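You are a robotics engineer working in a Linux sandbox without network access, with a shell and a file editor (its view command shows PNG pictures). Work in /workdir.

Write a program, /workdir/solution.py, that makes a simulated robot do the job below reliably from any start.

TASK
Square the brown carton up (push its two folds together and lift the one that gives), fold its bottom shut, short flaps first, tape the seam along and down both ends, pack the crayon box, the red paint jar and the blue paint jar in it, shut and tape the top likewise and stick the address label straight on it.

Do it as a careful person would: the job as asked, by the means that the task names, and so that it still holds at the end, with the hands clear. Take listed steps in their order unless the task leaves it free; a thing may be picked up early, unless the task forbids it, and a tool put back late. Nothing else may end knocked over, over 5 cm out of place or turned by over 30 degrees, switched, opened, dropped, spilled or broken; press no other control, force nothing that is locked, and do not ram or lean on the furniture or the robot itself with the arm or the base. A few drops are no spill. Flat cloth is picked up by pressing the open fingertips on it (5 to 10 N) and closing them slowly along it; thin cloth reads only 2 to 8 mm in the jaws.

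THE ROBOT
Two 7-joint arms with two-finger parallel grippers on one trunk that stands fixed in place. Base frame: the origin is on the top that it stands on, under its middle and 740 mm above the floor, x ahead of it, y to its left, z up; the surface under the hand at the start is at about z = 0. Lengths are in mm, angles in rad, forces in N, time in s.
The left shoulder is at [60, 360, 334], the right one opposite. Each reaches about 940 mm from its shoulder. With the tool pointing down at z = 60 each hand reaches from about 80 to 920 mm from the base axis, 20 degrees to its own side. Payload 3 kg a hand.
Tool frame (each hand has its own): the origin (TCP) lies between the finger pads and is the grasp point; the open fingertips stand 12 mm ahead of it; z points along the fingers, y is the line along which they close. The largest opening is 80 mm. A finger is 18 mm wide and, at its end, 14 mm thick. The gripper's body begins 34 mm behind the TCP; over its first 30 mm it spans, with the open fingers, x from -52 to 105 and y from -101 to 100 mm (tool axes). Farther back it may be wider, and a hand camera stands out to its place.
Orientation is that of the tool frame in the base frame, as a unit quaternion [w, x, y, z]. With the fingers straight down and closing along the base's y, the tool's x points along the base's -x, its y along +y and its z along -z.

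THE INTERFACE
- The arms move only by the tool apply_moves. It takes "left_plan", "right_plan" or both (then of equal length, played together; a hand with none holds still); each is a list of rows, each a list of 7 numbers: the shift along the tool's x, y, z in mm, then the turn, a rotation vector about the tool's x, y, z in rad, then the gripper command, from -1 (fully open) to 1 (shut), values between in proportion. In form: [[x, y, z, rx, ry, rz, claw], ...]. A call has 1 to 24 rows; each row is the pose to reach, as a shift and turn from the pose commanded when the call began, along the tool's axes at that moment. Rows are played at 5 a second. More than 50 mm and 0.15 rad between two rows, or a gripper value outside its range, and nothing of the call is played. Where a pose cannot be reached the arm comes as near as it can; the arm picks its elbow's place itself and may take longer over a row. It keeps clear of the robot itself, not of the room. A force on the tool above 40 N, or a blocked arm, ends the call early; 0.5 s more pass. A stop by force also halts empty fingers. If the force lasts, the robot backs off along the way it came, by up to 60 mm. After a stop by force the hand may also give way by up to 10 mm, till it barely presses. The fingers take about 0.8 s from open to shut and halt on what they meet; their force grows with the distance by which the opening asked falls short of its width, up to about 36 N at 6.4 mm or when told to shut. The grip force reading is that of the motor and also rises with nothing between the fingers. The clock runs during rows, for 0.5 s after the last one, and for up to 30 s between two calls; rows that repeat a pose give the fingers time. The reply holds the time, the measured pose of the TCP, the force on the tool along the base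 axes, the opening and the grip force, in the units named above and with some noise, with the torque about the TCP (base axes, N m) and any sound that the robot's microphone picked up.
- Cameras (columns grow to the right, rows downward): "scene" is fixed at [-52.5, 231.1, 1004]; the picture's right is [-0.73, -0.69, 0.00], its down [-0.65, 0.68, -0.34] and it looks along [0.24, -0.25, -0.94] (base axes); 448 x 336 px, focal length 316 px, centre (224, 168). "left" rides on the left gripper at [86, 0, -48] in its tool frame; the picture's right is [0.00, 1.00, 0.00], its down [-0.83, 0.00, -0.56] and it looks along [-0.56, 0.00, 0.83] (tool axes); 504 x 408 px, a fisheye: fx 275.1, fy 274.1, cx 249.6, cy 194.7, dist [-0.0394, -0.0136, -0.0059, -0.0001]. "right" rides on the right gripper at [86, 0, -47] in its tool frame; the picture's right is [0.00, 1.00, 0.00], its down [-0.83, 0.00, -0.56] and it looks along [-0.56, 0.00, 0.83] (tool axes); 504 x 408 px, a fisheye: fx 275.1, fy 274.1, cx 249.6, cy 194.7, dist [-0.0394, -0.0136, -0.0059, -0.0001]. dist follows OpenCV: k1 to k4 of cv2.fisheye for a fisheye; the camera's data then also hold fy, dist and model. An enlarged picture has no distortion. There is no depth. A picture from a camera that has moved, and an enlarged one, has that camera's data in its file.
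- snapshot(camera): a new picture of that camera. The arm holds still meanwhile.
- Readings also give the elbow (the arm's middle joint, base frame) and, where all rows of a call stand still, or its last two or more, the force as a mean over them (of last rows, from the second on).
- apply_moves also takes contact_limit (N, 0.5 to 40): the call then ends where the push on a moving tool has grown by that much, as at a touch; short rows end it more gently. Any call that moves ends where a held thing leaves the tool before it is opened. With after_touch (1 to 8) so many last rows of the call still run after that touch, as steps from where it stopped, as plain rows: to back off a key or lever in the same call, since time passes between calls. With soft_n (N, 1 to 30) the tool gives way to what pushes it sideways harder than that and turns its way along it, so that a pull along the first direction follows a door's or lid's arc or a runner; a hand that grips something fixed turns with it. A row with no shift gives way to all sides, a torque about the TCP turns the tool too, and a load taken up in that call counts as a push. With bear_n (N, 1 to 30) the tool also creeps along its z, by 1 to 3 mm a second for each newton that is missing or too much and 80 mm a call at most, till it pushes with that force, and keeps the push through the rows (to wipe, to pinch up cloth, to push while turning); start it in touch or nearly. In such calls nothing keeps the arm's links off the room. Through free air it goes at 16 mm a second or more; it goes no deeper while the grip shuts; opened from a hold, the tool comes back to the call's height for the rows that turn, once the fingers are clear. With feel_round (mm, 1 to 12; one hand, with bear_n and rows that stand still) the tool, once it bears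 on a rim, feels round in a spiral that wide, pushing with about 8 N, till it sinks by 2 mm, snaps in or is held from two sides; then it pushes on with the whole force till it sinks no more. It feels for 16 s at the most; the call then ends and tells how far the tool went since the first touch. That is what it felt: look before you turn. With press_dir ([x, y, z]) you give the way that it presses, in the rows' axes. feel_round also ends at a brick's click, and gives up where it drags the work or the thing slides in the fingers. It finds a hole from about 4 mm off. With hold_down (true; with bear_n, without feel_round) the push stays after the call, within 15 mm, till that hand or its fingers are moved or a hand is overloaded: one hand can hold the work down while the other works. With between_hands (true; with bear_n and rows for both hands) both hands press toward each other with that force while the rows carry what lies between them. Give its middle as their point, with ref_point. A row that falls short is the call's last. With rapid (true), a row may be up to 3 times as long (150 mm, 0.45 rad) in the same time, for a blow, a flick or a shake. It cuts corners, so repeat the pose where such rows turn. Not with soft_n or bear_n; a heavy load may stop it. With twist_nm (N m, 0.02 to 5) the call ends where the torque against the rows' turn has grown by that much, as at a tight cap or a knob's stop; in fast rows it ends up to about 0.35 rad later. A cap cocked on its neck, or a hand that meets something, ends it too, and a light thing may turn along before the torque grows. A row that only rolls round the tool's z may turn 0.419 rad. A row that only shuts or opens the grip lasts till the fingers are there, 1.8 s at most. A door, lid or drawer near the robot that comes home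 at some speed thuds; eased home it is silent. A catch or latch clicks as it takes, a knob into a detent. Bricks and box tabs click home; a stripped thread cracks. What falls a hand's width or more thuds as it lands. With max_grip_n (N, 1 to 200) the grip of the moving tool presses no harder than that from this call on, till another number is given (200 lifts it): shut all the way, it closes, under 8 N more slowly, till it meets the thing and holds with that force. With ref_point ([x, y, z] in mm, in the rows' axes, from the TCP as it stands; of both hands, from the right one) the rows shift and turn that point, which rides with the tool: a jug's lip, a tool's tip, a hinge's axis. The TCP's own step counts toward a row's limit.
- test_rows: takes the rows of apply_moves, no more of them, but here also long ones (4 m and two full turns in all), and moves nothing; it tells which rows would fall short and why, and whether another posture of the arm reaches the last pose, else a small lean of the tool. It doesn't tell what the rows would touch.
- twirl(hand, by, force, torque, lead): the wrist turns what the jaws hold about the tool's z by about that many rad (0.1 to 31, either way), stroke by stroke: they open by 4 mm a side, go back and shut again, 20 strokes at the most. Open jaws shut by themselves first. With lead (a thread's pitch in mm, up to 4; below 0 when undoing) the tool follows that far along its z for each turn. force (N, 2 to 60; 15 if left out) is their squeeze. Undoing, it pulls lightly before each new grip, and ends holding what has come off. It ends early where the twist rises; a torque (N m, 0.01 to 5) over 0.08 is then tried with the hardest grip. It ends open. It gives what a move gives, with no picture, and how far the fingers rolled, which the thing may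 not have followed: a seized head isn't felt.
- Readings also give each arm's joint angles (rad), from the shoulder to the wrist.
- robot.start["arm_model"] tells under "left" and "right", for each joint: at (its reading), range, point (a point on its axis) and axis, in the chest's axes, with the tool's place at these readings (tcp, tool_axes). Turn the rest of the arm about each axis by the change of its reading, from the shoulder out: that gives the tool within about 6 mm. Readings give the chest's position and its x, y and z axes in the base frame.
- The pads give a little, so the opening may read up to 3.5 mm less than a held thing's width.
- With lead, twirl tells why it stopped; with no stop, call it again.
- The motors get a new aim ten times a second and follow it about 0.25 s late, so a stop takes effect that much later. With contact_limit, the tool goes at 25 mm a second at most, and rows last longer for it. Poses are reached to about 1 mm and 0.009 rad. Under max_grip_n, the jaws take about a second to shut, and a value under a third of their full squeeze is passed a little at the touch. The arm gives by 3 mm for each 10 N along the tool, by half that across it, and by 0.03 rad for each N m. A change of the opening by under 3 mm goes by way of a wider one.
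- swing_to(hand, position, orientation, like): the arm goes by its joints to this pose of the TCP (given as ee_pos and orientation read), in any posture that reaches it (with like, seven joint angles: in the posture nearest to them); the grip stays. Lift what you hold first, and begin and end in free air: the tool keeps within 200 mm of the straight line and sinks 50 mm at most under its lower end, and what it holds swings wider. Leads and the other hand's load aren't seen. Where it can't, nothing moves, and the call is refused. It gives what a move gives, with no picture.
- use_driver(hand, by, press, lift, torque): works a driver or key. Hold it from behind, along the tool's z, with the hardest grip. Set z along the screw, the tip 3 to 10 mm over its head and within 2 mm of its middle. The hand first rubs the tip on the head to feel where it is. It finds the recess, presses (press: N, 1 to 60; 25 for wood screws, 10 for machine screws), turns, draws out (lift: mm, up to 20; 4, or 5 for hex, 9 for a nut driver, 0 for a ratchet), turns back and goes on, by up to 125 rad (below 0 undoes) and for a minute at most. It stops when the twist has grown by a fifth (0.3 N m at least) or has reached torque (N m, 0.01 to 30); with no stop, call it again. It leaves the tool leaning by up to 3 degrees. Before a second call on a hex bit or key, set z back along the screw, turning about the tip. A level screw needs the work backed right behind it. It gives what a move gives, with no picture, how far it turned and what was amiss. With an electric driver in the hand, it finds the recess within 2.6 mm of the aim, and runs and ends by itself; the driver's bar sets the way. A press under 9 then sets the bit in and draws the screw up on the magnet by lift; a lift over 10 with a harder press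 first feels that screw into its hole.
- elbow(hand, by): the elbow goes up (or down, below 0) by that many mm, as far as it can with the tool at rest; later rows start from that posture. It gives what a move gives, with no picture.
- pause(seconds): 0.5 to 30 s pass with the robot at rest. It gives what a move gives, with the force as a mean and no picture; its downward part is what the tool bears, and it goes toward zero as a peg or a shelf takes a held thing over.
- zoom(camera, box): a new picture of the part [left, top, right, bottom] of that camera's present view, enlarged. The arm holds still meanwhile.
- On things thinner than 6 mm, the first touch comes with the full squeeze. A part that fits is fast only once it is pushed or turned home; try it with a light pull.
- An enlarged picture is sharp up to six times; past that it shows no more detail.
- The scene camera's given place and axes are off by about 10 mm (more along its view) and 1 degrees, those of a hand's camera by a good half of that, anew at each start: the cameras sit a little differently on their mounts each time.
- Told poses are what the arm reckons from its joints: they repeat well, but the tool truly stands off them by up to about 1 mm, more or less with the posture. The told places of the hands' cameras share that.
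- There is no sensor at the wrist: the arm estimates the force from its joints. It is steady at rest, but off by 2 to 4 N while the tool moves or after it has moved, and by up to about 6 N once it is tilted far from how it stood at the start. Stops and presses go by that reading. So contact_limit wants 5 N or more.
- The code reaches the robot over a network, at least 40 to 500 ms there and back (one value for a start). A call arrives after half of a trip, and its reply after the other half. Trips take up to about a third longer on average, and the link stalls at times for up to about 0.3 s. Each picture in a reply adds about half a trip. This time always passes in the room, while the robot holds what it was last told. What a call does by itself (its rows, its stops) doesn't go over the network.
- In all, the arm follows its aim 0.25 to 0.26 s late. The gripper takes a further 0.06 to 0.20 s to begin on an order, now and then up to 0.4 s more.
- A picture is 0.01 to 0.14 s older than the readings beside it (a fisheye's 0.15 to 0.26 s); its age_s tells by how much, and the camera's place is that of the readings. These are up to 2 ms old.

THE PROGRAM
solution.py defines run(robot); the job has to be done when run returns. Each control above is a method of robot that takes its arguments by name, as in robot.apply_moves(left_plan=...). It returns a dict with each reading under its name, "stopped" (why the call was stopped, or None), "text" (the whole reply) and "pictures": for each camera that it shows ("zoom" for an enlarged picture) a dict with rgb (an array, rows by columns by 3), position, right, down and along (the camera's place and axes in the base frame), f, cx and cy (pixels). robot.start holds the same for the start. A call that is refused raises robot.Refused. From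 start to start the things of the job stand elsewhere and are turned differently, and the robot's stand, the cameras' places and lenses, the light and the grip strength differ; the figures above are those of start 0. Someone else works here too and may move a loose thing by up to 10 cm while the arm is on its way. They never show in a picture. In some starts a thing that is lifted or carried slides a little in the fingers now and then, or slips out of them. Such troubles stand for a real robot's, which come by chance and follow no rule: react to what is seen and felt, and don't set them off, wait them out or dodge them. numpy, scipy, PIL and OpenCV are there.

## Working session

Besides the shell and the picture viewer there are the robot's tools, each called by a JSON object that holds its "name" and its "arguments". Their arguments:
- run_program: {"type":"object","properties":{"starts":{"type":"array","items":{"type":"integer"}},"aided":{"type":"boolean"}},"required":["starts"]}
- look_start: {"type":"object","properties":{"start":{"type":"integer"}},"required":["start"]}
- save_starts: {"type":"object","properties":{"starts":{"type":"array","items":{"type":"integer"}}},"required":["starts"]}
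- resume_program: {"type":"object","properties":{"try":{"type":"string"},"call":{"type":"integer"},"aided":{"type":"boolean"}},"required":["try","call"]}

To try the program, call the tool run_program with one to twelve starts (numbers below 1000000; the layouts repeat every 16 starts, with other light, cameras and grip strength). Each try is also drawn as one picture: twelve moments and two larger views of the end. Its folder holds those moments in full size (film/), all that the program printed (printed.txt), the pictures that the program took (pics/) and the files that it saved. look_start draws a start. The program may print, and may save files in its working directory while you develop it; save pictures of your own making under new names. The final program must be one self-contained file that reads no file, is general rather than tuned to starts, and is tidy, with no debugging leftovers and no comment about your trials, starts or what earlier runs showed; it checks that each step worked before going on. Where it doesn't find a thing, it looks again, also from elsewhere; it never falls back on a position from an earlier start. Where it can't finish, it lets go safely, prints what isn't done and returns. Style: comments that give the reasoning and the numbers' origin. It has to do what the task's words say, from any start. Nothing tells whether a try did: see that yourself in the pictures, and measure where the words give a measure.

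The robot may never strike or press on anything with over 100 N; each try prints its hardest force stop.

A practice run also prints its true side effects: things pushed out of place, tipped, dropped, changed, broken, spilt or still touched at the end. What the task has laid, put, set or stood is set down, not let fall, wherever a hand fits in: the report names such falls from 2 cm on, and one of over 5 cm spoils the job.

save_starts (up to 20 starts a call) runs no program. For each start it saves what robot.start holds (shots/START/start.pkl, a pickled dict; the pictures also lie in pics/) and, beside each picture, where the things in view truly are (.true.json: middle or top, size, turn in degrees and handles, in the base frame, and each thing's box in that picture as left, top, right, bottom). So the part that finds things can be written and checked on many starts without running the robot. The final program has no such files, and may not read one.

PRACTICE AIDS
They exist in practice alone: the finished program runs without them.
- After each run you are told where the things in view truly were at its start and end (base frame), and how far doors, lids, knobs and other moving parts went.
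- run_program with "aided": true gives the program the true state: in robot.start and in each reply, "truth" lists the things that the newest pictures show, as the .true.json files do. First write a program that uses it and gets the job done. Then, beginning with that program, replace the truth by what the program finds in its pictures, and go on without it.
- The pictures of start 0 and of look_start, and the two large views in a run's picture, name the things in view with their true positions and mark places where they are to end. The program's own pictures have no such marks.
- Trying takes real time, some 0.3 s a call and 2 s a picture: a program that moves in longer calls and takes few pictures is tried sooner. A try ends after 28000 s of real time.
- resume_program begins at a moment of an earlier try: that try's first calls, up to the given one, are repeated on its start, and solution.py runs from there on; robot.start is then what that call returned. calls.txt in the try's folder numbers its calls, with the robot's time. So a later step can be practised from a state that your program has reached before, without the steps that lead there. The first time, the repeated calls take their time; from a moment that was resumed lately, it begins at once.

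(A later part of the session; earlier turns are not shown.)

```bash
cd /workdir && for f in t/e26.py t/e27.py t/e28.py tr.py vw.py last.sh mont.py; do echo "== $f"; cat $f; done; ls runs | tail -8
```

```text
== t/e26.py
def run(robot):
    spy,m,L,R=begin(robot)
    G=flat_pose(259,-562,10*DEG)
    m.things['gun']=gun_shapes(G); del m.things['goods']
    C=flat_pose(419,-212,112.5*DEG,50)
    m.things['carton']=[Block(C,(-104,-74,-50),(104,74,100))]
    m.rest(15)
    ps={h:min(fold_paths(C,h,1,10,96,60,6,22,18,0),key=lambda p:gap(p[-1],m.arm[h].T)[1]) for h in OTHER}
    m.move_both(**{h:ps[h][::-1]+[moved(ps[h][0],Z*60)] for h in OTHER},speed=80); state(spy)
    W=flat_pose(460,-140,108*DEG,50)
    carry(m,C,W,10); m.things['carton']=[Block(W,(-104,-74,-50),(104,74,100))]
    m.move_both(**{h:[moved(m.arm[h].aim,Z*80)] for h in OTHER}); state(spy)
    g=grasp(1,30); m.grip('right',50)
    m.travel('right',[moved(G@g,Z*60),G@g],skip=('gun',),fingers=False); m.move('right',G@g,speed=50); log('w',m.grip('right',0)); R.load=gun_load(g); del m.things['gun']
    m.shift('right',Z*80)
    C=moved(W,Z*52)
    def go(*ps,speed=30,look=True):
        st=m.follow(right=[gunpose(C,*a)@g for a in ps],speed=speed)
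        G=inv(C)@R.T@inv(g)
        log(ps[-1],st,'roller',at(G,(141.5,-50.5,28)),'gam',np.arctan2(-G[2,0],G[0,0])/DEG,'F',R.force@C[:3,:3],'M',R.moment@C[:3,:3],'w',R.width,'LF',L.force@C[:3,:3])
        if look:
            zoom_at(spy,at(C,(ps[-1][0],0,ps[-1][1])),100)
            if not MOCK: log('   gun off',(vec(*spy.truth['red tape gun']['centre'])-at(R.T@inv(g),(0,0,29)))@C[:3,:3])
        if st: raise Failed(st)
    P=[(-160,-45,50),(-108,-45,50),(-108,-5,50),(-110,5,50),(-106,11,55),(-90,10,70),(-68,6,85),(-40,6,88),(0,5,120),(60,4,130),(98,4,130),(110,6,130),(118,4,140),(119,-10,150),(108,-10,150),(108,-52,150),(112,-52,130),(135,-45,130),(170,-20,140)]
    m.travel('right',[gunpose(C,*a)@g for a in P],skip=('carton',),other=False)
    sw=swept(m,'right',[gunpose(C,*a)@g for a in P[1:8]])
    m.grip('left',80)
    hp=m.travel('left',*[hold_path(C,60,15,s) for s in (1,-1)],skip=('carton',),extra=[sw])
    m.move('left',*hp[1:],speed=40); log(L.force); m.move('left',moved(L.aim,-Z*6),speed=30); log(L.force)
    go((-118,-45,50),look=False); go(P[1]); go(P[2]); go(*P[3:5],look=False); go(*P[5:7],look=False); go(P[7])
    S=C@placed(down(-np.pi/2,36*DEG),(9,0,12.4),(10,-65,-2))
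    m.shift('left',Z*30); m.move('left',(moved(S,Z*30),70))
    sw=swept(m,'right',[gunpose(C,*a)@g for a in P[8:]])
    m.travel('left',[moved(S,Z*30),S],skip=('carton',),extra=[sw])
    m.move('left',moved(S,-Z*4),speed=30); log(L.force,m.clearance('left',L.q,('carton',),extra=[sw]))
    go(P[8],speed=50,look=False); go(P[9],speed=50,look=False); go(P[10],speed=50)
    go(*P[11:14],look=False); go(P[14],look=False); go(P[15])
    for a in ((109,-52,140),(110,-52,134),(112,-52,130)): go(a,look=False)
    go(*P[-2:],look=False); m.shift('left',Z*80); zoom_at(spy,at(C,(0,0,0)),150)
    H=flat_pose(170,-515,10*DEG)@pose((10,-14,0))
    m.travel('right',[moved(H@g,vec(60,-60,60)),moved(H@g,Z*25)],least=-5); m.move('right',moved(H@g,Z*25),moved(H@g,Z*1.5),speed=50); log(R.force,R.q); m.grip('right',50); R.load=NO_LOAD
    m.move('right',moved(H@g,Z*45),moved(H@g,vec(60,-60,80))); state(spy,cam='right'); log(spy.truth.get('red tape gun'))
== t/e27.py
def lg(pitch,side,x=-33,z=0): return placed(turn(Y,pitch*DEG)@axes(X,x=side*Y),(0,0,TIP),(x,0,z))
def lab(spy,m,p,cam='left',half=70):
    r=zoom_at(spy,p,half,cam)
    log([ {k:v for k,v in t.items() if k!='box'} for t in r.get('truth',[]) if 'label' in t['name']], m.arm['right'].force, m.arm['right'].width)
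def run(robot):
    spy,m,L,R=begin(robot)
    m.things['gun']=gun_shapes(flat_pose(183,-528,10*DEG)); del m.things['goods']
    C=flat_pose(461,-140,107*DEG,50)
    m.things['carton']=[Block(C,(-104,-74,-50),(104,74,50))]
    F=flat_pose(22,165,0,75); m.things['feeder']=[Block(F,(-45,-32,-2),(0,32,1)),Block(F,(-21,-58,-75),(93,58,0))]
    look_from(m,'left',(20,165,90),(300,280,200))
    m.grip('right',24)
    def path(s): return [F@lg(35,s,-60,30),F@lg(35,s,-55,0),F@lg(35,s),F@lg(35,s,-31,15),F@lg(40,s,-22,40),F@lg(45,s,-5,70),F@lg(45,s,20,130)]
    p=m.travel('right',path(1),path(-1),skip=('feeder',))
    m.move('right',*p[1:3],speed=40); lab(spy,m,(10,165,85)); m.robot.snapshot(camera='right')
    m.grip('right',0); lab(spy,m,(10,165,85))
    for T in p[3:]:
        log(m.follow(right=[T],speed=30)); lab(spy,m,at(T,(0,0,40)))
    m.robot.snapshot(camera='right')
== t/e28.py
def lg(pitch,yaw,x=-33,z=0): return placed(turn(Y,pitch*DEG)@turn(Z,yaw*DEG)@axes(X,x=Y),(0,0,TIP),(x,0,z))
def run(robot):
    spy,m,L,R=begin(robot)
    def lab(p,cam='right',half=70):
        r=zoom_at(spy,p,half,cam)
        log([ (at(inv(D),t['centre']),t['yaw'],t['tilt'],t['foot_top_z']) for t in r.get('truth',[]) if 'address' in t['name']], L.force, R.force, L.width)
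    m.things['gun']=gun_shapes(flat_pose(183,-528,10*DEG)); del m.things['goods']
    C=flat_pose(461,-140,107*DEG,50); D=C@flat_pose(0,37,np.pi,50)
    m.things['carton']=[Block(C,(-104,-74,-50),(104,74,50))]
    F=flat_pose(22,165,0,75); m.things['feeder']=[Block(F,(-45,-32,-2),(0,32,1)),Block(F,(-21,-58,-75),(93,58,0))]
    m.grip('left',24); yaw=25
    p=m.travel('left',[F@lg(38,yaw,*a) for a in ((-58,30),(-55,0),(-33,0),(-31,15),(-22,40),(-5,70),(20,110))],skip=('feeder',))
    m.move('left',*p[1:3],speed=40); m.grip('left',0); m.move('left',*p[3:],speed=40); state(spy,cam='left')
    L.load=np.array([(*at(inv(lg(0,yaw)),(x,y,-2)),12) for x in (-35,0,35) for y in (-22,0,22)])
    m.grip('right',24)
    press=lambda x,z:D@placed(down(0,25*DEG),(9,0,TIP),(x,0,z))
    m.travel('right',[press(110,70),press(30,30),press(30,0)],skip=('carton',))
    p=m.travel('left',[D@lg(45,yaw,45-d,h) for d,h in ((50,95),(50,62),(60,50),(65.5,40),(69,30),(70.5,24))],load=NO_LOAD,least=-5,fingers=False)
    for T in p[1:]:
        log(m.follow(left=[T],speed=30)); lab(at(D,(10,0,10)))
    log(m.clearance('left',L.q,load=NO_LOAD,fingers=False))
    m.move('right',press(30,30),press(30,6),speed=80); m.move('right',press(30,-5),speed=20); lab(at(D,(10,0,10)),'left'); log(m.clearance('right',R.q,('carton',),fingers=False))
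    m.grip('left',12); lab(at(D,(10,0,10)),'left')
    m.move('left',D@lg(45,yaw,-34,30),speed=20); lab(at(D,(10,0,10)),'left')
    m.move('left',D@lg(45,yaw,-60,34),speed=20); lab(at(D,(10,0,10)),'left')
    m.move('left',D@lg(45,yaw,-100,70),speed=60); m.move('right',press(40,60)); lab(at(D,(0,0,0)))
== tr.py
import json,glob,sys
def truth(s):
    out=[]
    for f in sorted(glob.glob(f'shots/{s}/pics/*.true.json')):
        for t in json.load(open(f))['things']:
            t=dict(t); t.pop('box',None)
            if t not in out: out.append(t)
    return out
if __name__=='__main__':
    names=set()
    for s in range(16): names|={t['name'] for t in truth(s)}
    for n in sorted(names):
        if 'shirt' in n or 'rag' in n or 'cloth' in n or 'flap' in n: print(n); continue
        print(n)
        for s in range(16):
            for t in truth(s):
                if t['name']==n: print('  ',s,' '.join(f'{k}={v}' for k,v in t.items() if k not in('name','tilt','foot_top_z')).replace('.0',''))
== vw.py
from lib import *
import json,glob,time
def load(f,fix=np.eye(4)):
    d=json.load(open(f[:-4]+'.json')); d['rgb']=cv2.imread(f)[:,:,::-1]; return View(d,fix)
def ortho(v,T,x0,x1,y0,y1,s,step=10):
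    xs=np.arange(x0,x1,1/s); ys=np.arange(y1,y0,-1/s)
    im=v.colour(grid(T,xs,ys)).clip(0,255).astype(np.uint8)[:,:,::-1].copy(); o=im.copy()
    if step:
        for x in range(int(np.ceil(x0/step))*step,int(x1),step):
            u=int(round((x-x0)*s)); cv2.line(o,(u,0),(u,9999),(0,255,0),1)
        for y in range(int(np.ceil(y0/step))*step,int(y1),step):
            u=int(round((y1-y)*s)); cv2.line(o,(0,u),(9999,u),(0,255,0),1)
        im=cv2.addWeighted(im,.75,o,.25,0)
        for x in range(int(np.ceil(x0/step))*step,int(x1),step): cv2.putText(im,str(x),(int((x-x0)*s)+1,10),0,.35,(255,255,255))
        for y in range(int(np.ceil(y0/step))*step,int(y1),step): cv2.putText(im,str(y),(0,int((y1-y)*s)-1),0,.35,(255,255,255))
    return im
def sheet(ims,cols,f='v/m.png'):
    h=max(i.shape[0] for i in ims); w=max(i.shape[1] for i in ims); rows=-(-len(ims)//cols)
    o=np.zeros((rows*h,cols*w,3),np.uint8)
    for k,i in enumerate(ims): o[k//cols*h:k//cols*h+i.shape[0],k%cols*w:k%cols*w+i.shape[1]]=i if i.ndim==3 else i[...,None]
    cv2.imwrite(f,o)
def draw(v,things,s=1.0,others=()):
    im=cv2.resize(v.rgb[:,:,::-1],None,fx=s,fy=s,interpolation=cv2.INTER_CUBIC)
    for t in things:
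        o=Outline(t,v,[u for u in list(things)+list(others) if u is not t])
        if not len(o.points): continue
        for p,c in zip(v.pixel(o.points),o.contrast(np.eye(4)[None],2.5)[0]):
            cv2.circle(im,tuple((((p+.5)*s-.5)*16).round().astype(int)),16,(0,255,0) if c>.5 else (255,0,255),-1,cv2.LINE_AA,4)
    return im
== last.sh
#!/bin/bash
# last.sh [cols scale] : log of the last run + montage of its zoom pictures
d=$(ls -d /workdir/runs/* | tail -1); echo $d
grep -v '^  ' $d/log.txt | sed "s/ [a-z]* [BT]=-\?0//g" | sed -E "s/ [a-z]* wall=(88|89|90|91|92)//g; s/ [a-z]* B=9[01]//g" | cut -c1-${W:-260} | tail -${N:-60}
rm -f /workdir/v/m.png; f=$(ls $d/pics/*.png | grep -v '/000_' | tail -${P:-12})
[ -n "$f" ] && python3 /workdir/mont.py /workdir/v/m.png ${1:-4} ${2:-0.8} $f
== mont.py
import sys,cv2,numpy as np,glob,os
# mont.py out cols scale files...
out,cols,sc=sys.argv[1],int(sys.argv[2]),float(sys.argv[3])
ims=[]
for f in sys.argv[4:]:
    im=cv2.imread(f); im=cv2.resize(im,None,fx=sc,fy=sc,interpolation=cv2.INTER_CUBIC if sc>1 else cv2.INTER_AREA)
    cv2.putText(im,os.path.basename(f)[:-4],(4,14),0,0.45,(0,255,255),1); ims.append(im)
h=max(i.shape[0] for i in ims); w=max(i.shape[1] for i in ims)
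rows=(len(ims)+cols-1)//cols
M=np.zeros((rows*h,cols*w,3),np.uint8)
for k,i in enumerate(ims): M[k//cols*h:k//cols*h+i.shape[0],k%cols*w:k%cols*w+i.shape[1]]=i
cv2.imwrite(out,M)
042_start14
043_start14
044_start14
045_start14
046_start14
047_start14
048_start14
049_start14
```

```bash
cd /workdir && ls runs/049_start14 runs/049_start14/film runs/047_start14/pics | head -80; cat runs/047_start14/log.txt | grep -v '^  ' | cut -c1-230; for f in t/e21.py t/e23.py t/e24.py t/e25.py; do echo "== $f"; cat $f; done
```

```text
runs/047_start14/pics:
564_scene.json
564_scene.png
567_scene.json
567_scene.png
581_scene.json
581_scene.png
606_scene.json
606_scene.png
607_zoom.json
607_zoom.png
609_zoom.json
609_zoom.png
613_zoom.json
613_zoom.png
622_zoom.json
622_zoom.png
626_zoom.json
626_zoom.png
633_zoom.json
633_zoom.png
646_right.json
646_right.png

runs/049_start14:
calls.txt
film
film.png
log.txt
pics
printed.txt
solution.py

runs/049_start14/film:
00_905s.png
01_905s.png
02_905s.png
03_955s.png
04_955s.png
05_955s.png
06_955s.png
07_955s.png
08_955s.png
09_996s.png
10_996s.png
11_996s.png
#3 STATE  back T=48 back wall=91 brown carton [485.0, -184.0, 50.0] yaw -68.0 tilt 90; front T=49 left T=99 left wall=89 right T=96 right wall=89
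#17 STATE  back T=48 back wall=91 brown carton [529.0, -118.0, 50.0] yaw -73.0 tilt 90; front T=49 left T=98 left wall=89 right B=90 right T=96 right wall=89
#25 w 21.8
#37 [-1.20 0.70 5.40]
#38 [-0.50 1.30 8.10]
#39 (-118 -45 50) None roller [-118.2 -0.07 -44.8] gam 49.9 F [0.99 -0.85 -1.10] M [0.36 0.10 0.15] w 21.8 LF [1.23 0.23 7.90]
#40 TEXT heard: rip
#40 (-108 -45 50) None roller [-115.0 -1.06 -49.5] gam 51.7 F [-7.33 -0.25 -1.30] M [0.25 0.98 0.10] w 21.8 LF [3.53 1.80 7.50]
#42 STATE  back T=91 back wall=91 brown carton [529.0, -116.0, 50.0] yaw -73.0 tilt 90; front T=91 left T=98 left wall=89 red tape gun [534.0, -369.0, 133.0] yaw 109.0 tilt 89; right T=96 right wall=89
#42    gun off [1.61 -0.26 0.64]
#43 TEXT heard: rip
#43 (-108 -5 50) None roller [-114.8 -0.03 -9.24] gam 51.7 F [-4.43 0.28 -1.80] M [0.32 1.13 0.06] w 21.8 LF [3.06 1.64 7.40]
#44 STATE  back T=91 back wall=91 brown carton [529.0, -116.0, 50.0] yaw -73.0 tilt 90; front T=91 left T=98 left wall=89 red tape gun [534.0, -369.0, 173.0] yaw 109.0 tilt 89; right T=96 right wall=89
#44    gun off [1.39 -0.95 0.44]
#45 (-106 11 55) None roller [-105.8 0.98 11.6] gam 54.9 F [2.47 -0.17 -2.30] M [0.24 0.25 -0.06] w 21.8 LF [2.80 1.51 7.80]
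#46 TEXT heard: rip
#46 (-68 6 85) None roller [-65.9 0.37 9.23] gam 84.4 F [-0.50 -0.26 9.10] M [0.31 -0.36 -0.01] w 21.8 LF [2.37 0.81 7.50]
#47 TEXT heard: rip
#47 (-40 6 88) None roller [-38.3 -0.19 9.35] gam 87.4 F [-0.34 -1.05 9.10] M [0.31 -0.34 0.17] w 21.8 LF [2.49 0.87 8.10]
#48 STATE  back T=91 back wall=91 brown carton [529.0, -116.0, 50.0] yaw -73.0 tilt 90; front T=91 left T=98 left wall=89 red tape gun [488.0, -229.0, 250.0] yaw 124.0 tilt 89; right T=96 right wall=89
#48    gun off [1.93 -0.41 -0.38]
#53 [-3.50 1.20 6.60] [18.5]
#54 TEXT heard: rip, rip
#54 (0 5 120) None roller [-2.26 -0.08 8.20] gam 120.9 F [0.23 -1.55 7.10] M [0.34 0.34 0.06] w 22.1 LF [2.22 2.96 6.20]
#55 TEXT heard: rip, rip
#55 (60 4 130) None roller [57.6 0.30 8.10] gam 131.0 F [1.08 -0.24 5.30] M [0.26 0.42 -0.01] w 22.1 LF [2.06 3.11 6.10]
#56 TEXT heard: rip
#56 (98 4 130) None roller [95.1 -0.68 7.78] gam 131.2 F [0.48 -0.47 6.00] M [0.35 0.50 0.05] w 22.1 LF [1.40 3.01 5.90]
#57 STATE  back T=91 back wall=91 brown carton [529.0, -116.0, 50.0] yaw -73.0 tilt 90; front T=91 left T=98 left wall=89 red tape gun [413.0, 3.0, 249.0] yaw -73.0 tilt 89; right T=96 right wall=89
#57    gun off [0.26 -0.28 -0.51]
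#58 (119 -10 150) None roller [118.9 0.22 -10.1] gam 149.9 F [3.01 -0.77 -1.90] M [0.24 -0.47 -0.04] w 21.8 LF [1.28 2.63 6.30]
#59 TEXT heard: rip
#59 (108 -10 150) None roller [114.9 0.43 -12.9] gam 148.4 F [8.80 -1.39 -2.40] M [0.21 -1.08 0.01] w 21.8 LF [-2.86 2.19 5.20]
#60 TEXT heard: rip, snap, rip
#60 (108 -52 150) None roller [114.4 0.56 -55.4] gam 148.5 F [6.21 -0.96 0.40] M [0.40 -1.20 0.22] w 21.8 LF [-3.37 1.94 5.00]
#61 STATE  back T=91 back wall=91 brown carton [529.0, -118.0, 50.0] yaw -73.0 tilt 90; front T=91 left T=98 left wall=89 red tape gun [394.0, 58.0, 161.0] yaw -73.0 tilt 89; right T=96 right wall=89
#61    gun off [-0.01 -0.55 -2.48]
#62 (109 -52 140) None roller [114.1 0.61 -53.9] gam 138.9 F [7.15 -0.01 -2.70] M [0.23 -1.00 -0.06] w 21.8 LF [-3.02 2.03 4.90]
#63 (110 -52 134) None roller [113.8 -0.23 -53.6] gam 133.2 F [5.98 -0.68 -3.50] M [0.30 -0.81 -0.14] w 21.8 LF [-3.37 1.94 5.00]
#64 TEXT heard: snap
#64 (112 -52 130) None roller [115.0 -0.24 -53.1] gam 129.1 F [5.45 -1.35 -3.90] M [0.08 -0.77 0.15] w 21.8 LF [-3.11 2.06 5.40]
#65 (170 -20 140) None roller [170.4 -0.32 -19.8] gam 139.9 F [0.70 -1.07 -2.80] M [0.21 -0.43 0.00] w 21.8 LF [-3.46 1.65 5.20]
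#67 STATE  back T=91 back wall=91 brown carton [529.0, -117.0, 50.0] yaw -73.0 tilt 90; front T=91 left T=98 left wall=89 red tape gun [383.0, 95.0, 210.0] yaw -73.0 tilt 89; right T=96 right wall=89
#67 choices right 0 ()
#77 [-1.10 1.80 -1.10] [-2.49 0.61 0.43 2.79 -2.28 -0.20 -3.14]
#80 STATE  back B=90 back T=91 back wall=91 brown carton [529.0, -117.0, 50.0] yaw -73.0 tilt 90; front T=91 left T=98 left wall=89 right B=90 right T=96 right wall=89
#80 {'name': 'red tape gun', 'centre': [183.0, -528.0, 29.0], 'size': [307.0, 125.0, 58.0], 'yaw': 10.0, 'tilt': 0, 'foot_top_z': [0.0, 58.0], 'handles': [[94.0, -561.0, 29.0]], 'call': 80}
== t/e21.py
def run(robot):
    spy,m,L,R=begin(robot)
    m.things['gun']=gun_shapes(flat_pose(260,-560,10*DEG))
    C=flat_pose(417.5,-212,113.3*DEG,50)
    m.things['carton']=[Block(C,(-104,-74,-50),(104,74,119)),Block(C,(-174,-74,-50),(174,74,60))]
    fold(m,spy,C,1,12,-118,52,-45,roll=0,pitch=20,op=0)
    m.things['carton']=[Block(C,(-104,-132,-50),(104,132,92)),Block(C,(-174,-74,-50),(174,74,60))]
    m.park('right')
    del m.things['goods']
    items={'box':flat_pose(337,247,-86*DEG,17),'red':pose((384,161,26)),'blue':pose((294,159,26))}
    m.things['box']=[Block(items['box'],(-26,-48,-17),(26,48,11))]
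    for n in ('red','blue'): m.things[n]=[Post(items[n][:3,3],24,46)]
    for n,e,c in (('box',-1,1),('red',1,1),('blue',1,-1)):
        k='box' if n=='box' else 'jar'; g=item_grasp(k); end=slot(C,k,e,c)@g
        m.grip('left',72)
        paths=[]
        for a in np.arange(0,360,180 if k=='box' else 30):
            T=items[n]@pose(R=turn(Z,a*DEG))@g
            paths.append([moved(T,Z*70),moved(T,Z*3),moved(T,Z*160),moved(end,Z*150),end])
        p=m.travel('left',*paths,skip=('carton',n))
        m.move('left',moved(p[1],-Z*3),speed=60); log('width',m.grip('left',0)); f0=L.force
        m.move('left',*p[2:4]); state(spy,cam='left'); log('w',L.width,L.force-f0)
        m.move('left',moved(end,Z*60)); st=m.follow(left=[moved(end,-Z*4)],contact_limit=5,speed=20)
        log(n,st,L.T[:3,3]-end[:3,3],L.force-f0); state(spy,cam='left'); zoom_at(spy,C[:3,3]+Z*40,200)
        m.follow(left=[(L.aim,ITEM[k]['w']+8)],dwell=2); m.move('left',moved(end,Z*150),speed=100); state(spy,cam='left')
== t/e23.py
def run(robot):
    spy,m,L,R=begin(robot)
    m.things['gun']=gun_shapes(flat_pose(260,-560,10*DEG))
    C=flat_pose(417.5,-212,113.3*DEG,50)
    m.things['carton']=[Block(C,(-104,-74,-50),(104,74,119)),Block(C,(-174,-74,-50),(174,74,60))]
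    m.things['carton']=[Block(C,(-104,-132,-50),(104,132,92)),Block(C,(-174,-74,-50),(174,74,60))]
    del m.things['goods']
    items={'box':flat_pose(337,247,-86*DEG,17),'red':pose((384,161,26)),'blue':pose((294,159,26))}
    m.things['box']=[Block(items['box'],(-26,-48,-17),(26,48,11))]
    for n in ('red','blue'): m.things[n]=[Post(items[n][:3,3],24,46)]
    for n,e,c in (('box',-1,1),('red',1,1),('blue',1,-1)):
        k='box' if n=='box' else 'jar'; g=item_grasp(k); end=slot(C,k,e,c)@g
        if n=='box': L.opening=0; p=[0,0,moved(L.aim,Z*40),moved(end,Z*150)]; f0=L.force
        else:
            m.grip('left',72)
            paths=[]
            for a in np.arange(0,360,180 if k=='box' else 30):
                T=items[n]@pose(R=turn(Z,a*DEG))@g
                paths.append([moved(T,Z*70),moved(T,Z*3),moved(T,Z*160),moved(end,Z*150),end])
            p=m.travel('left',*paths,skip=('carton',n))
            m.move('left',moved(p[1],-Z*3),speed=60); log('width',m.grip('left',0)); f0=L.force
        m.move('left',p[2],speed=70); m.move('left',p[3],speed=120); state(spy,cam='left'); log('w',L.width,L.force-f0)
        m.move('left',moved(end,Z*60)); st=m.follow(left=[moved(end,-Z*4)],contact_limit=5,speed=20)
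        log(n,st,L.T[:3,3]-end[:3,3],L.force-f0); state(spy,cam='left'); zoom_at(spy,C[:3,3]+Z*40,200)
        m.follow(left=[(L.aim,ITEM[k]['w']+8)],dwell=2); m.move('left',moved(end,Z*150),speed=100); state(spy,cam='left')
== t/e24.py
def run(robot):
    spy,m,L,R=begin(robot)
    m.things['gun']=gun_shapes(flat_pose(260,-560,10*DEG))
    C=flat_pose(418,-211.5,113*DEG,50)
    m.things['carton']=[Block(C,(-104,-132,-50),(104,132,96)),Block(C,(-174,-74,-50),(174,74,60))]
    del m.things['goods']
    items={'red':vec(384,161,26),'blue':vec(294,159,26)}
    for n in items: m.things[n]=[Post(items[n],24,46)]
    for n,e,c in (('box',-1,1),('red',1,1),('blue',1,-1)):
        k='box' if n=='box' else 'jar'; g=item_grasp(k); end=slot(C,k,e,c)@g
        if n=='box': L.opening=0; m.move('left',moved(L.aim,Z*40),moved(end,Z*150))
        else:
          while True:
            m.grip('left',72)
            Ts=[pose(items[n],turn(Z,a*DEG))@g for a in range(0,360,30)]
            p=m.travel('left',*[[moved(T,Z*70),moved(T,Z*3),moved(T,Z*160),moved(end,Z*150),end] for T in Ts],skip=('carton',n))
            m.move('left',moved(p[1],-Z*3),speed=60); log('width',m.grip('left',0))
            if not m.follow(left=p[2:4]): break
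            m.rest(2); state(spy,cam='left'); t=min(spy.truth['jars'],key=lambda t:norm(t['centre']-items[n])); log('slipped',t); items[n]=vec(*t['centre'])
        state(spy,cam='left'); f0=L.force
        m.move('left',moved(end,Z*60)); st=m.follow(left=[moved(end,-Z*6)],contact_limit=5,speed=20)
        log(n,st,L.T[:3,3]-end[:3,3],L.force-f0)
        m.follow(left=[(L.aim,ITEM[k]['w']+8)],dwell=2); m.move('left',moved(end,Z*150),speed=100); state(spy,cam='left')
    log([at(inv(C),t['centre']) for t in spy.truth['jars']+[spy.truth['crayon box']]])
    fold(m,spy,C,0,-90,162,48,40)
    state(spy,cam='left')
    fold(m,spy,C,1,-62,96,52,10,roll=6,pitch=20,op=0)
    state(spy,cam='left')
== t/e25.py
def run(robot):
    spy,m,L,R=begin(robot)
    m.things['gun']=gun_shapes(flat_pose(260,-560,10*DEG)); del m.things['goods']
    C=flat_pose(418,-212,113.5*DEG,50)
    m.things['carton']=[Block(C,(-104,-132,-50),(104,132,96))]
    for hold in (0,15):
        ps={h:min(fold_paths(C,h,0,70,162,48),key=lambda p:gap(p[0],m.arm[h].T)[1]) for h in OTHER}
        m.move_both(**ps,speed=80); state(spy,'deep',box=box)
        if hold: m.rest(hold)
        m.move_both(**{h:ps[h][::-1]+[moved(ps[h][0],Z*60)] for h in OTHER},speed=120); state(spy,cam='scene'); m.rest(5); state(spy,cam='scene')
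    for h in OTHER: m.grip(h,0)
    ps=m.travel_both({h:[[moved(q[0],Z*60)]+q for q in fold_paths(C,h,1,-64,96,60,6,22,18,0)] for h in OTHER},skip=('carton',))
    m.move_both(**{h:ps[h][1:11] for h in OTHER},speed=60)
    for i in range(11,len(ps['left'])):
        st=m.follow(**{h:ps[h][i:i+1] for h in OTHER},speed=20); F=(R.force-L.force)@C[:3,:3]/2
        log(-64+8*(i-1),st,F,(R.force+L.force)[2]/2); state(spy,cam='scene')
        for k in range(3):
            if abs(F[1])<16: break
            m.rest(4); F=(R.force-L.force)@C[:3,:3]/2; log('wait',F); state(spy,cam='scene')
        if st or abs(F[1])>25: break
```

View /workdir/start0/pics/000_scene.png

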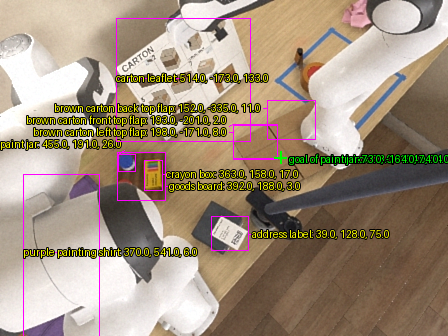

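```bash
cd /workdir && cat runs/049_start14/log.txt | grep -v '^  ' | cut -c1-230; python3 mont.py v/m.png 4 0.6 runs/047_start14/pics/6{07,09,13,22,26,33}_zoom.png $(ls runs/049_start14/pics/*.png | tail -2); cat runs/045_start14/log.txt | grep -v '^  ' | cut -c1-230
```

```text
#15 STATE  
#24 swing left [-482.7 588.9 829.3] q [1.81 -0.31 1.78 1.54 -2.02 1.54 -0.47] off 0.64 None
#33 None
#35 STATE  back T=90 back wall=91 brown carton [529.0, -117.0, 50.0] yaw -73.0 tilt 90; front T=91 left T=98 left wall=89 right T=96 right wall=89
#35 (([21.8 -1.05 33.0] -164.0 47 (99.0 166.0))) [-1.30 -0.80 -2.80] [-2.80 0.80 2.00] 0.30
#36 None
#38 STATE  back T=90 back wall=91 brown carton [529.0, -117.0, 50.0] yaw -73.0 tilt 90; front T=91 left T=98 left wall=89 right T=96 right wall=89
#38 (([16.5 -1.50 27.0] -164.0 36 (99.0 154.0))) [-0.60 -1.60 -1.90] [-2.70 0.50 1.80] 0.30
#39 None
#41 STATE  back T=90 back wall=91 brown carton [529.0, -117.0, 50.0] yaw -73.0 tilt 90; front T=91 left T=98 left wall=89 right T=96 right wall=89
#41 (([14.3 -1.87 22.0] -164.0 27 (99.0 144.0))) [-0.20 -0.70 -1.90] [-2.40 0.20 2.20] 0.30
#42 None
#44 STATE  back T=90 back wall=91 brown carton [529.0, -117.0, 50.0] yaw -73.0 tilt 90; front T=91 left T=98 left wall=89 right T=96 right wall=89
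#44 (([11.1 -1.95 17.0] -164.0 20 (99.0 134.0))) [-0.20 -0.80 -1.10] [-2.30 -0.20 2.20] 0.30
#45 None
#47 STATE  back T=90 back wall=91 brown carton [529.0, -117.0, 50.0] yaw -73.0 tilt 90; front T=91 left T=98 left wall=89 right T=96 right wall=89
#47 (([10.4 -0.70 14.0] -164.0 12 (99.0 128.0))) [-0.40 -1.10 -0.30] [-2.30 0.30 1.90] 0.30
#47 [2.58]
#51 STATE  back T=90 back wall=91 brown carton [529.0, -117.0, 50.0] yaw -73.0 tilt 90; front T=91 left T=98 left wall=89 right T=96 right wall=89
#51 (([10.4 -0.70 14.0] -164.0 13 (99.0 128.0))) [-1.40 -1.70 -1.90] [-2.60 0.80 18.4] 0.30
#51 [12.6]
#54 STATE  back T=90 back wall=91 brown carton [529.0, -117.0, 50.0] yaw -73.0 tilt 90; front T=91 left T=98 left wall=89 right T=96 right wall=89
#54 (([8.23 -1.07 12.0] -164.0 18 (99.0 124.0))) [-1.20 0.00 -1.90] [-1.90 1.50 18.5] 12.3
#57 STATE  back T=90 back wall=91 brown carton [529.0, -117.0, 50.0] yaw -73.0 tilt 90; front T=91 left T=98 left wall=89 right T=96 right wall=89
#57 (([6.98 -1.73 5.00] -164.0 11 (99.0 110.0))) [-0.20 -1.10 -2.60] [-2.20 1.40 19.4] 12.3
#60 STATE  back T=90 back wall=91 brown carton [529.0, -117.0, 50.0] yaw -73.0 tilt 90; front T=91 left T=98 left wall=89 right T=96 right wall=89
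#60 (([6.98 -1.73 5.00] -164.0 11 (99.0 110.0))) [-0.60 -1.20 -2.10] [-1.50 2.00 18.5] 12.3
#64 STATE  back T=90 back wall=91 brown carton [529.0, -117.0, 50.0] yaw -73.0 tilt 90; front T=91 left T=98 left wall=89 right T=96 right wall=89
#64 (([6.02 -1.44 0.00] -164.0 1 (99.0 100.0))) [-0.30 -2.10 -1.90] [0.70 0.60 2.20] 12.3
#2 STATE  back B=90 back T=-51 back wall=91 brown carton [484.0, -183.0, 50.0] yaw -67.0 tilt 90; front B=90 front T=-52 left T=-80 left wall=89 right B=90 right T=-79 right wall=89
#4 rows left t 568.4 [401.6 -250.4 45.2] err [-1.60 -1.28 2.45] 0.01 F [-1.10 -0.40 -1.20] w 49.8 q [0.82 0.84 0.18 1.65 0.89 0.65 0.48] stopped in row 17 (left hand): touch
#4 box stopped in row 17 (left hand): touch [-1.60 -1.28 -3.55] [-0.60 -0.90 3.00]
#7 STATE  back B=90 back T=-51 back wall=91 brown carton [484.0, -183.0, 50.0] yaw -67.0 tilt 90; front B=90 front T=-52 left T=-80 left wall=89 right B=90 right T=-79 right wall=89
#12 width 46.8
#13 rows left t 584.0 [385.8 161.6 188.8] err [-3.42 372.1 -14.9] 0.93 F [-0.70 0.20 -1.30] w 0.00 q [0.72 -0.08 -0.24 2.53 0.18 1.03 0.36] stopped in row 7 (left hand): the held thing left the tool
#15 STATE  back T=-51 brown carton [484.0, -183.0, 50.0] yaw -67.0 tilt 90; front T=-52 left B=90 left T=-80 left wall=89 right T=-79 right wall=89
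#15 slipped {'name': 'paint jar', 'centre': [385.0, 139.0, 26.0], 'size': [48.0, 48.0, 40.0], 'yaw': -177.0, 'tilt': 0, 'foot_top_z': [6.0, 46.0], 'call': 15}
#19 width 46.8
#21 STATE  back B=90 back T=-51 back wall=91 brown carton [484.0, -183.0, 50.0] yaw -67.0 tilt 90; front B=90 front T=-52 left B=90 left T=-80 left wall=89 right T=-79 right wall=89
#23 red None [-0.32 0.20 -4.58] [-1.20 -0.10 2.10]
#26 STATE  back B=90 back T=-51 back wall=91 brown carton [485.0, -184.0, 50.0] yaw -67.0 tilt 90; front B=90 front T=-52 left B=90 left T=-80 left wall=89 right T=-79 right wall=89
#31 width 46.8
#34 STATE  back B=90 back T=-51 back wall=91 brown carton [485.0, -184.0, 50.0] yaw -67.0 tilt 90; front B=90 front T=-52 left B=90 left T=-80 left wall=89 right T=-79 right wall=89
#36 blue None [0.13 0.41 -4.88] [2.00 0.20 2.60]
#39 STATE  back B=90 back T=-51 back wall=91 brown carton [484.0, -184.0, 50.0] yaw -67.0 tilt 90; front B=90 front T=-51 left B=90 left T=-80 left wall=89 right T=-79 right wall=89
#39 ([16.4 32.2 -24.0] [16.7 -31.0 -24.0] [-54.2 6.71 -32.0])
#47 6 [2.42 0.06 -0.20] [0.20 2.52 3.70]
#49 STATE  back wall=91 brown carton [484.0, -184.0, 50.0] yaw -67.0 tilt 90; front B=90 front T=-51 left B=90 left T=-78 left wall=89 right B=90 right T=-73 right wall=89
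#51 34 [-4.83 -1.64 2.10] [4.82 -0.42 4.10]
#52 STATE  back B=90 back wall=91 brown carton [484.0, -183.0, 50.0] yaw -66.0 tilt 90; front B=90 front T=-51 left B=90 left T=160 left wall=89 right B=90 right T=155 right wall=89
#53 99 [0.59 -0.90 -0.40] [1.09 -0.25 1.40]
#54 STATE  back T=-51 back wall=91 brown carton [484.0, -183.0, 50.0] yaw -66.0 tilt 90; front B=90 front T=-51 left B=90 left T=85 left wall=89 right B=90 right T=82 right wall=89
#55 STATE  back T=-51 back wall=91 brown carton [484.0, -183.0, 50.0] yaw -66.0 tilt 90; front B=90 front T=-51 left B=90 left T=85 left wall=89 right B=90 right T=82 right wall=89
#61 6 [-0.09 2.10 1.50] [-1.32 -1.83 -1.20]
#62 STATE  back B=90 back T=-41 back wall=91 brown carton [484.0, -183.0, 50.0] yaw -67.0 tilt 90; front B=90 front T=-39 left T=85 left wall=89 right B=90 right T=82 right wall=89
#63 rows left t 681.2 [350.4 -208.1 160.6] err [-23.5 -9.65 47.0] 0.01 F [-8.00 1.80 3.00] w 0.00 q [1.05 0.40 0.03 2.14 -0.32 0.25 0.18] stopped in row 14 (left hand): the force on the tool passed its limit at 49 N (the readings 
#63 rows right t 681.2 [485.2 -219.7 156.7] err [23.1 4.85 43.1] 0.04 F [5.40 -1.90 6.50] w 0.00 q [0.12 0.08 0.12 2.47 0.45 0.78 -2.08] stopped in row 14 (left hand): the force on the tool passed its limit at 49 N (the readings a
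```

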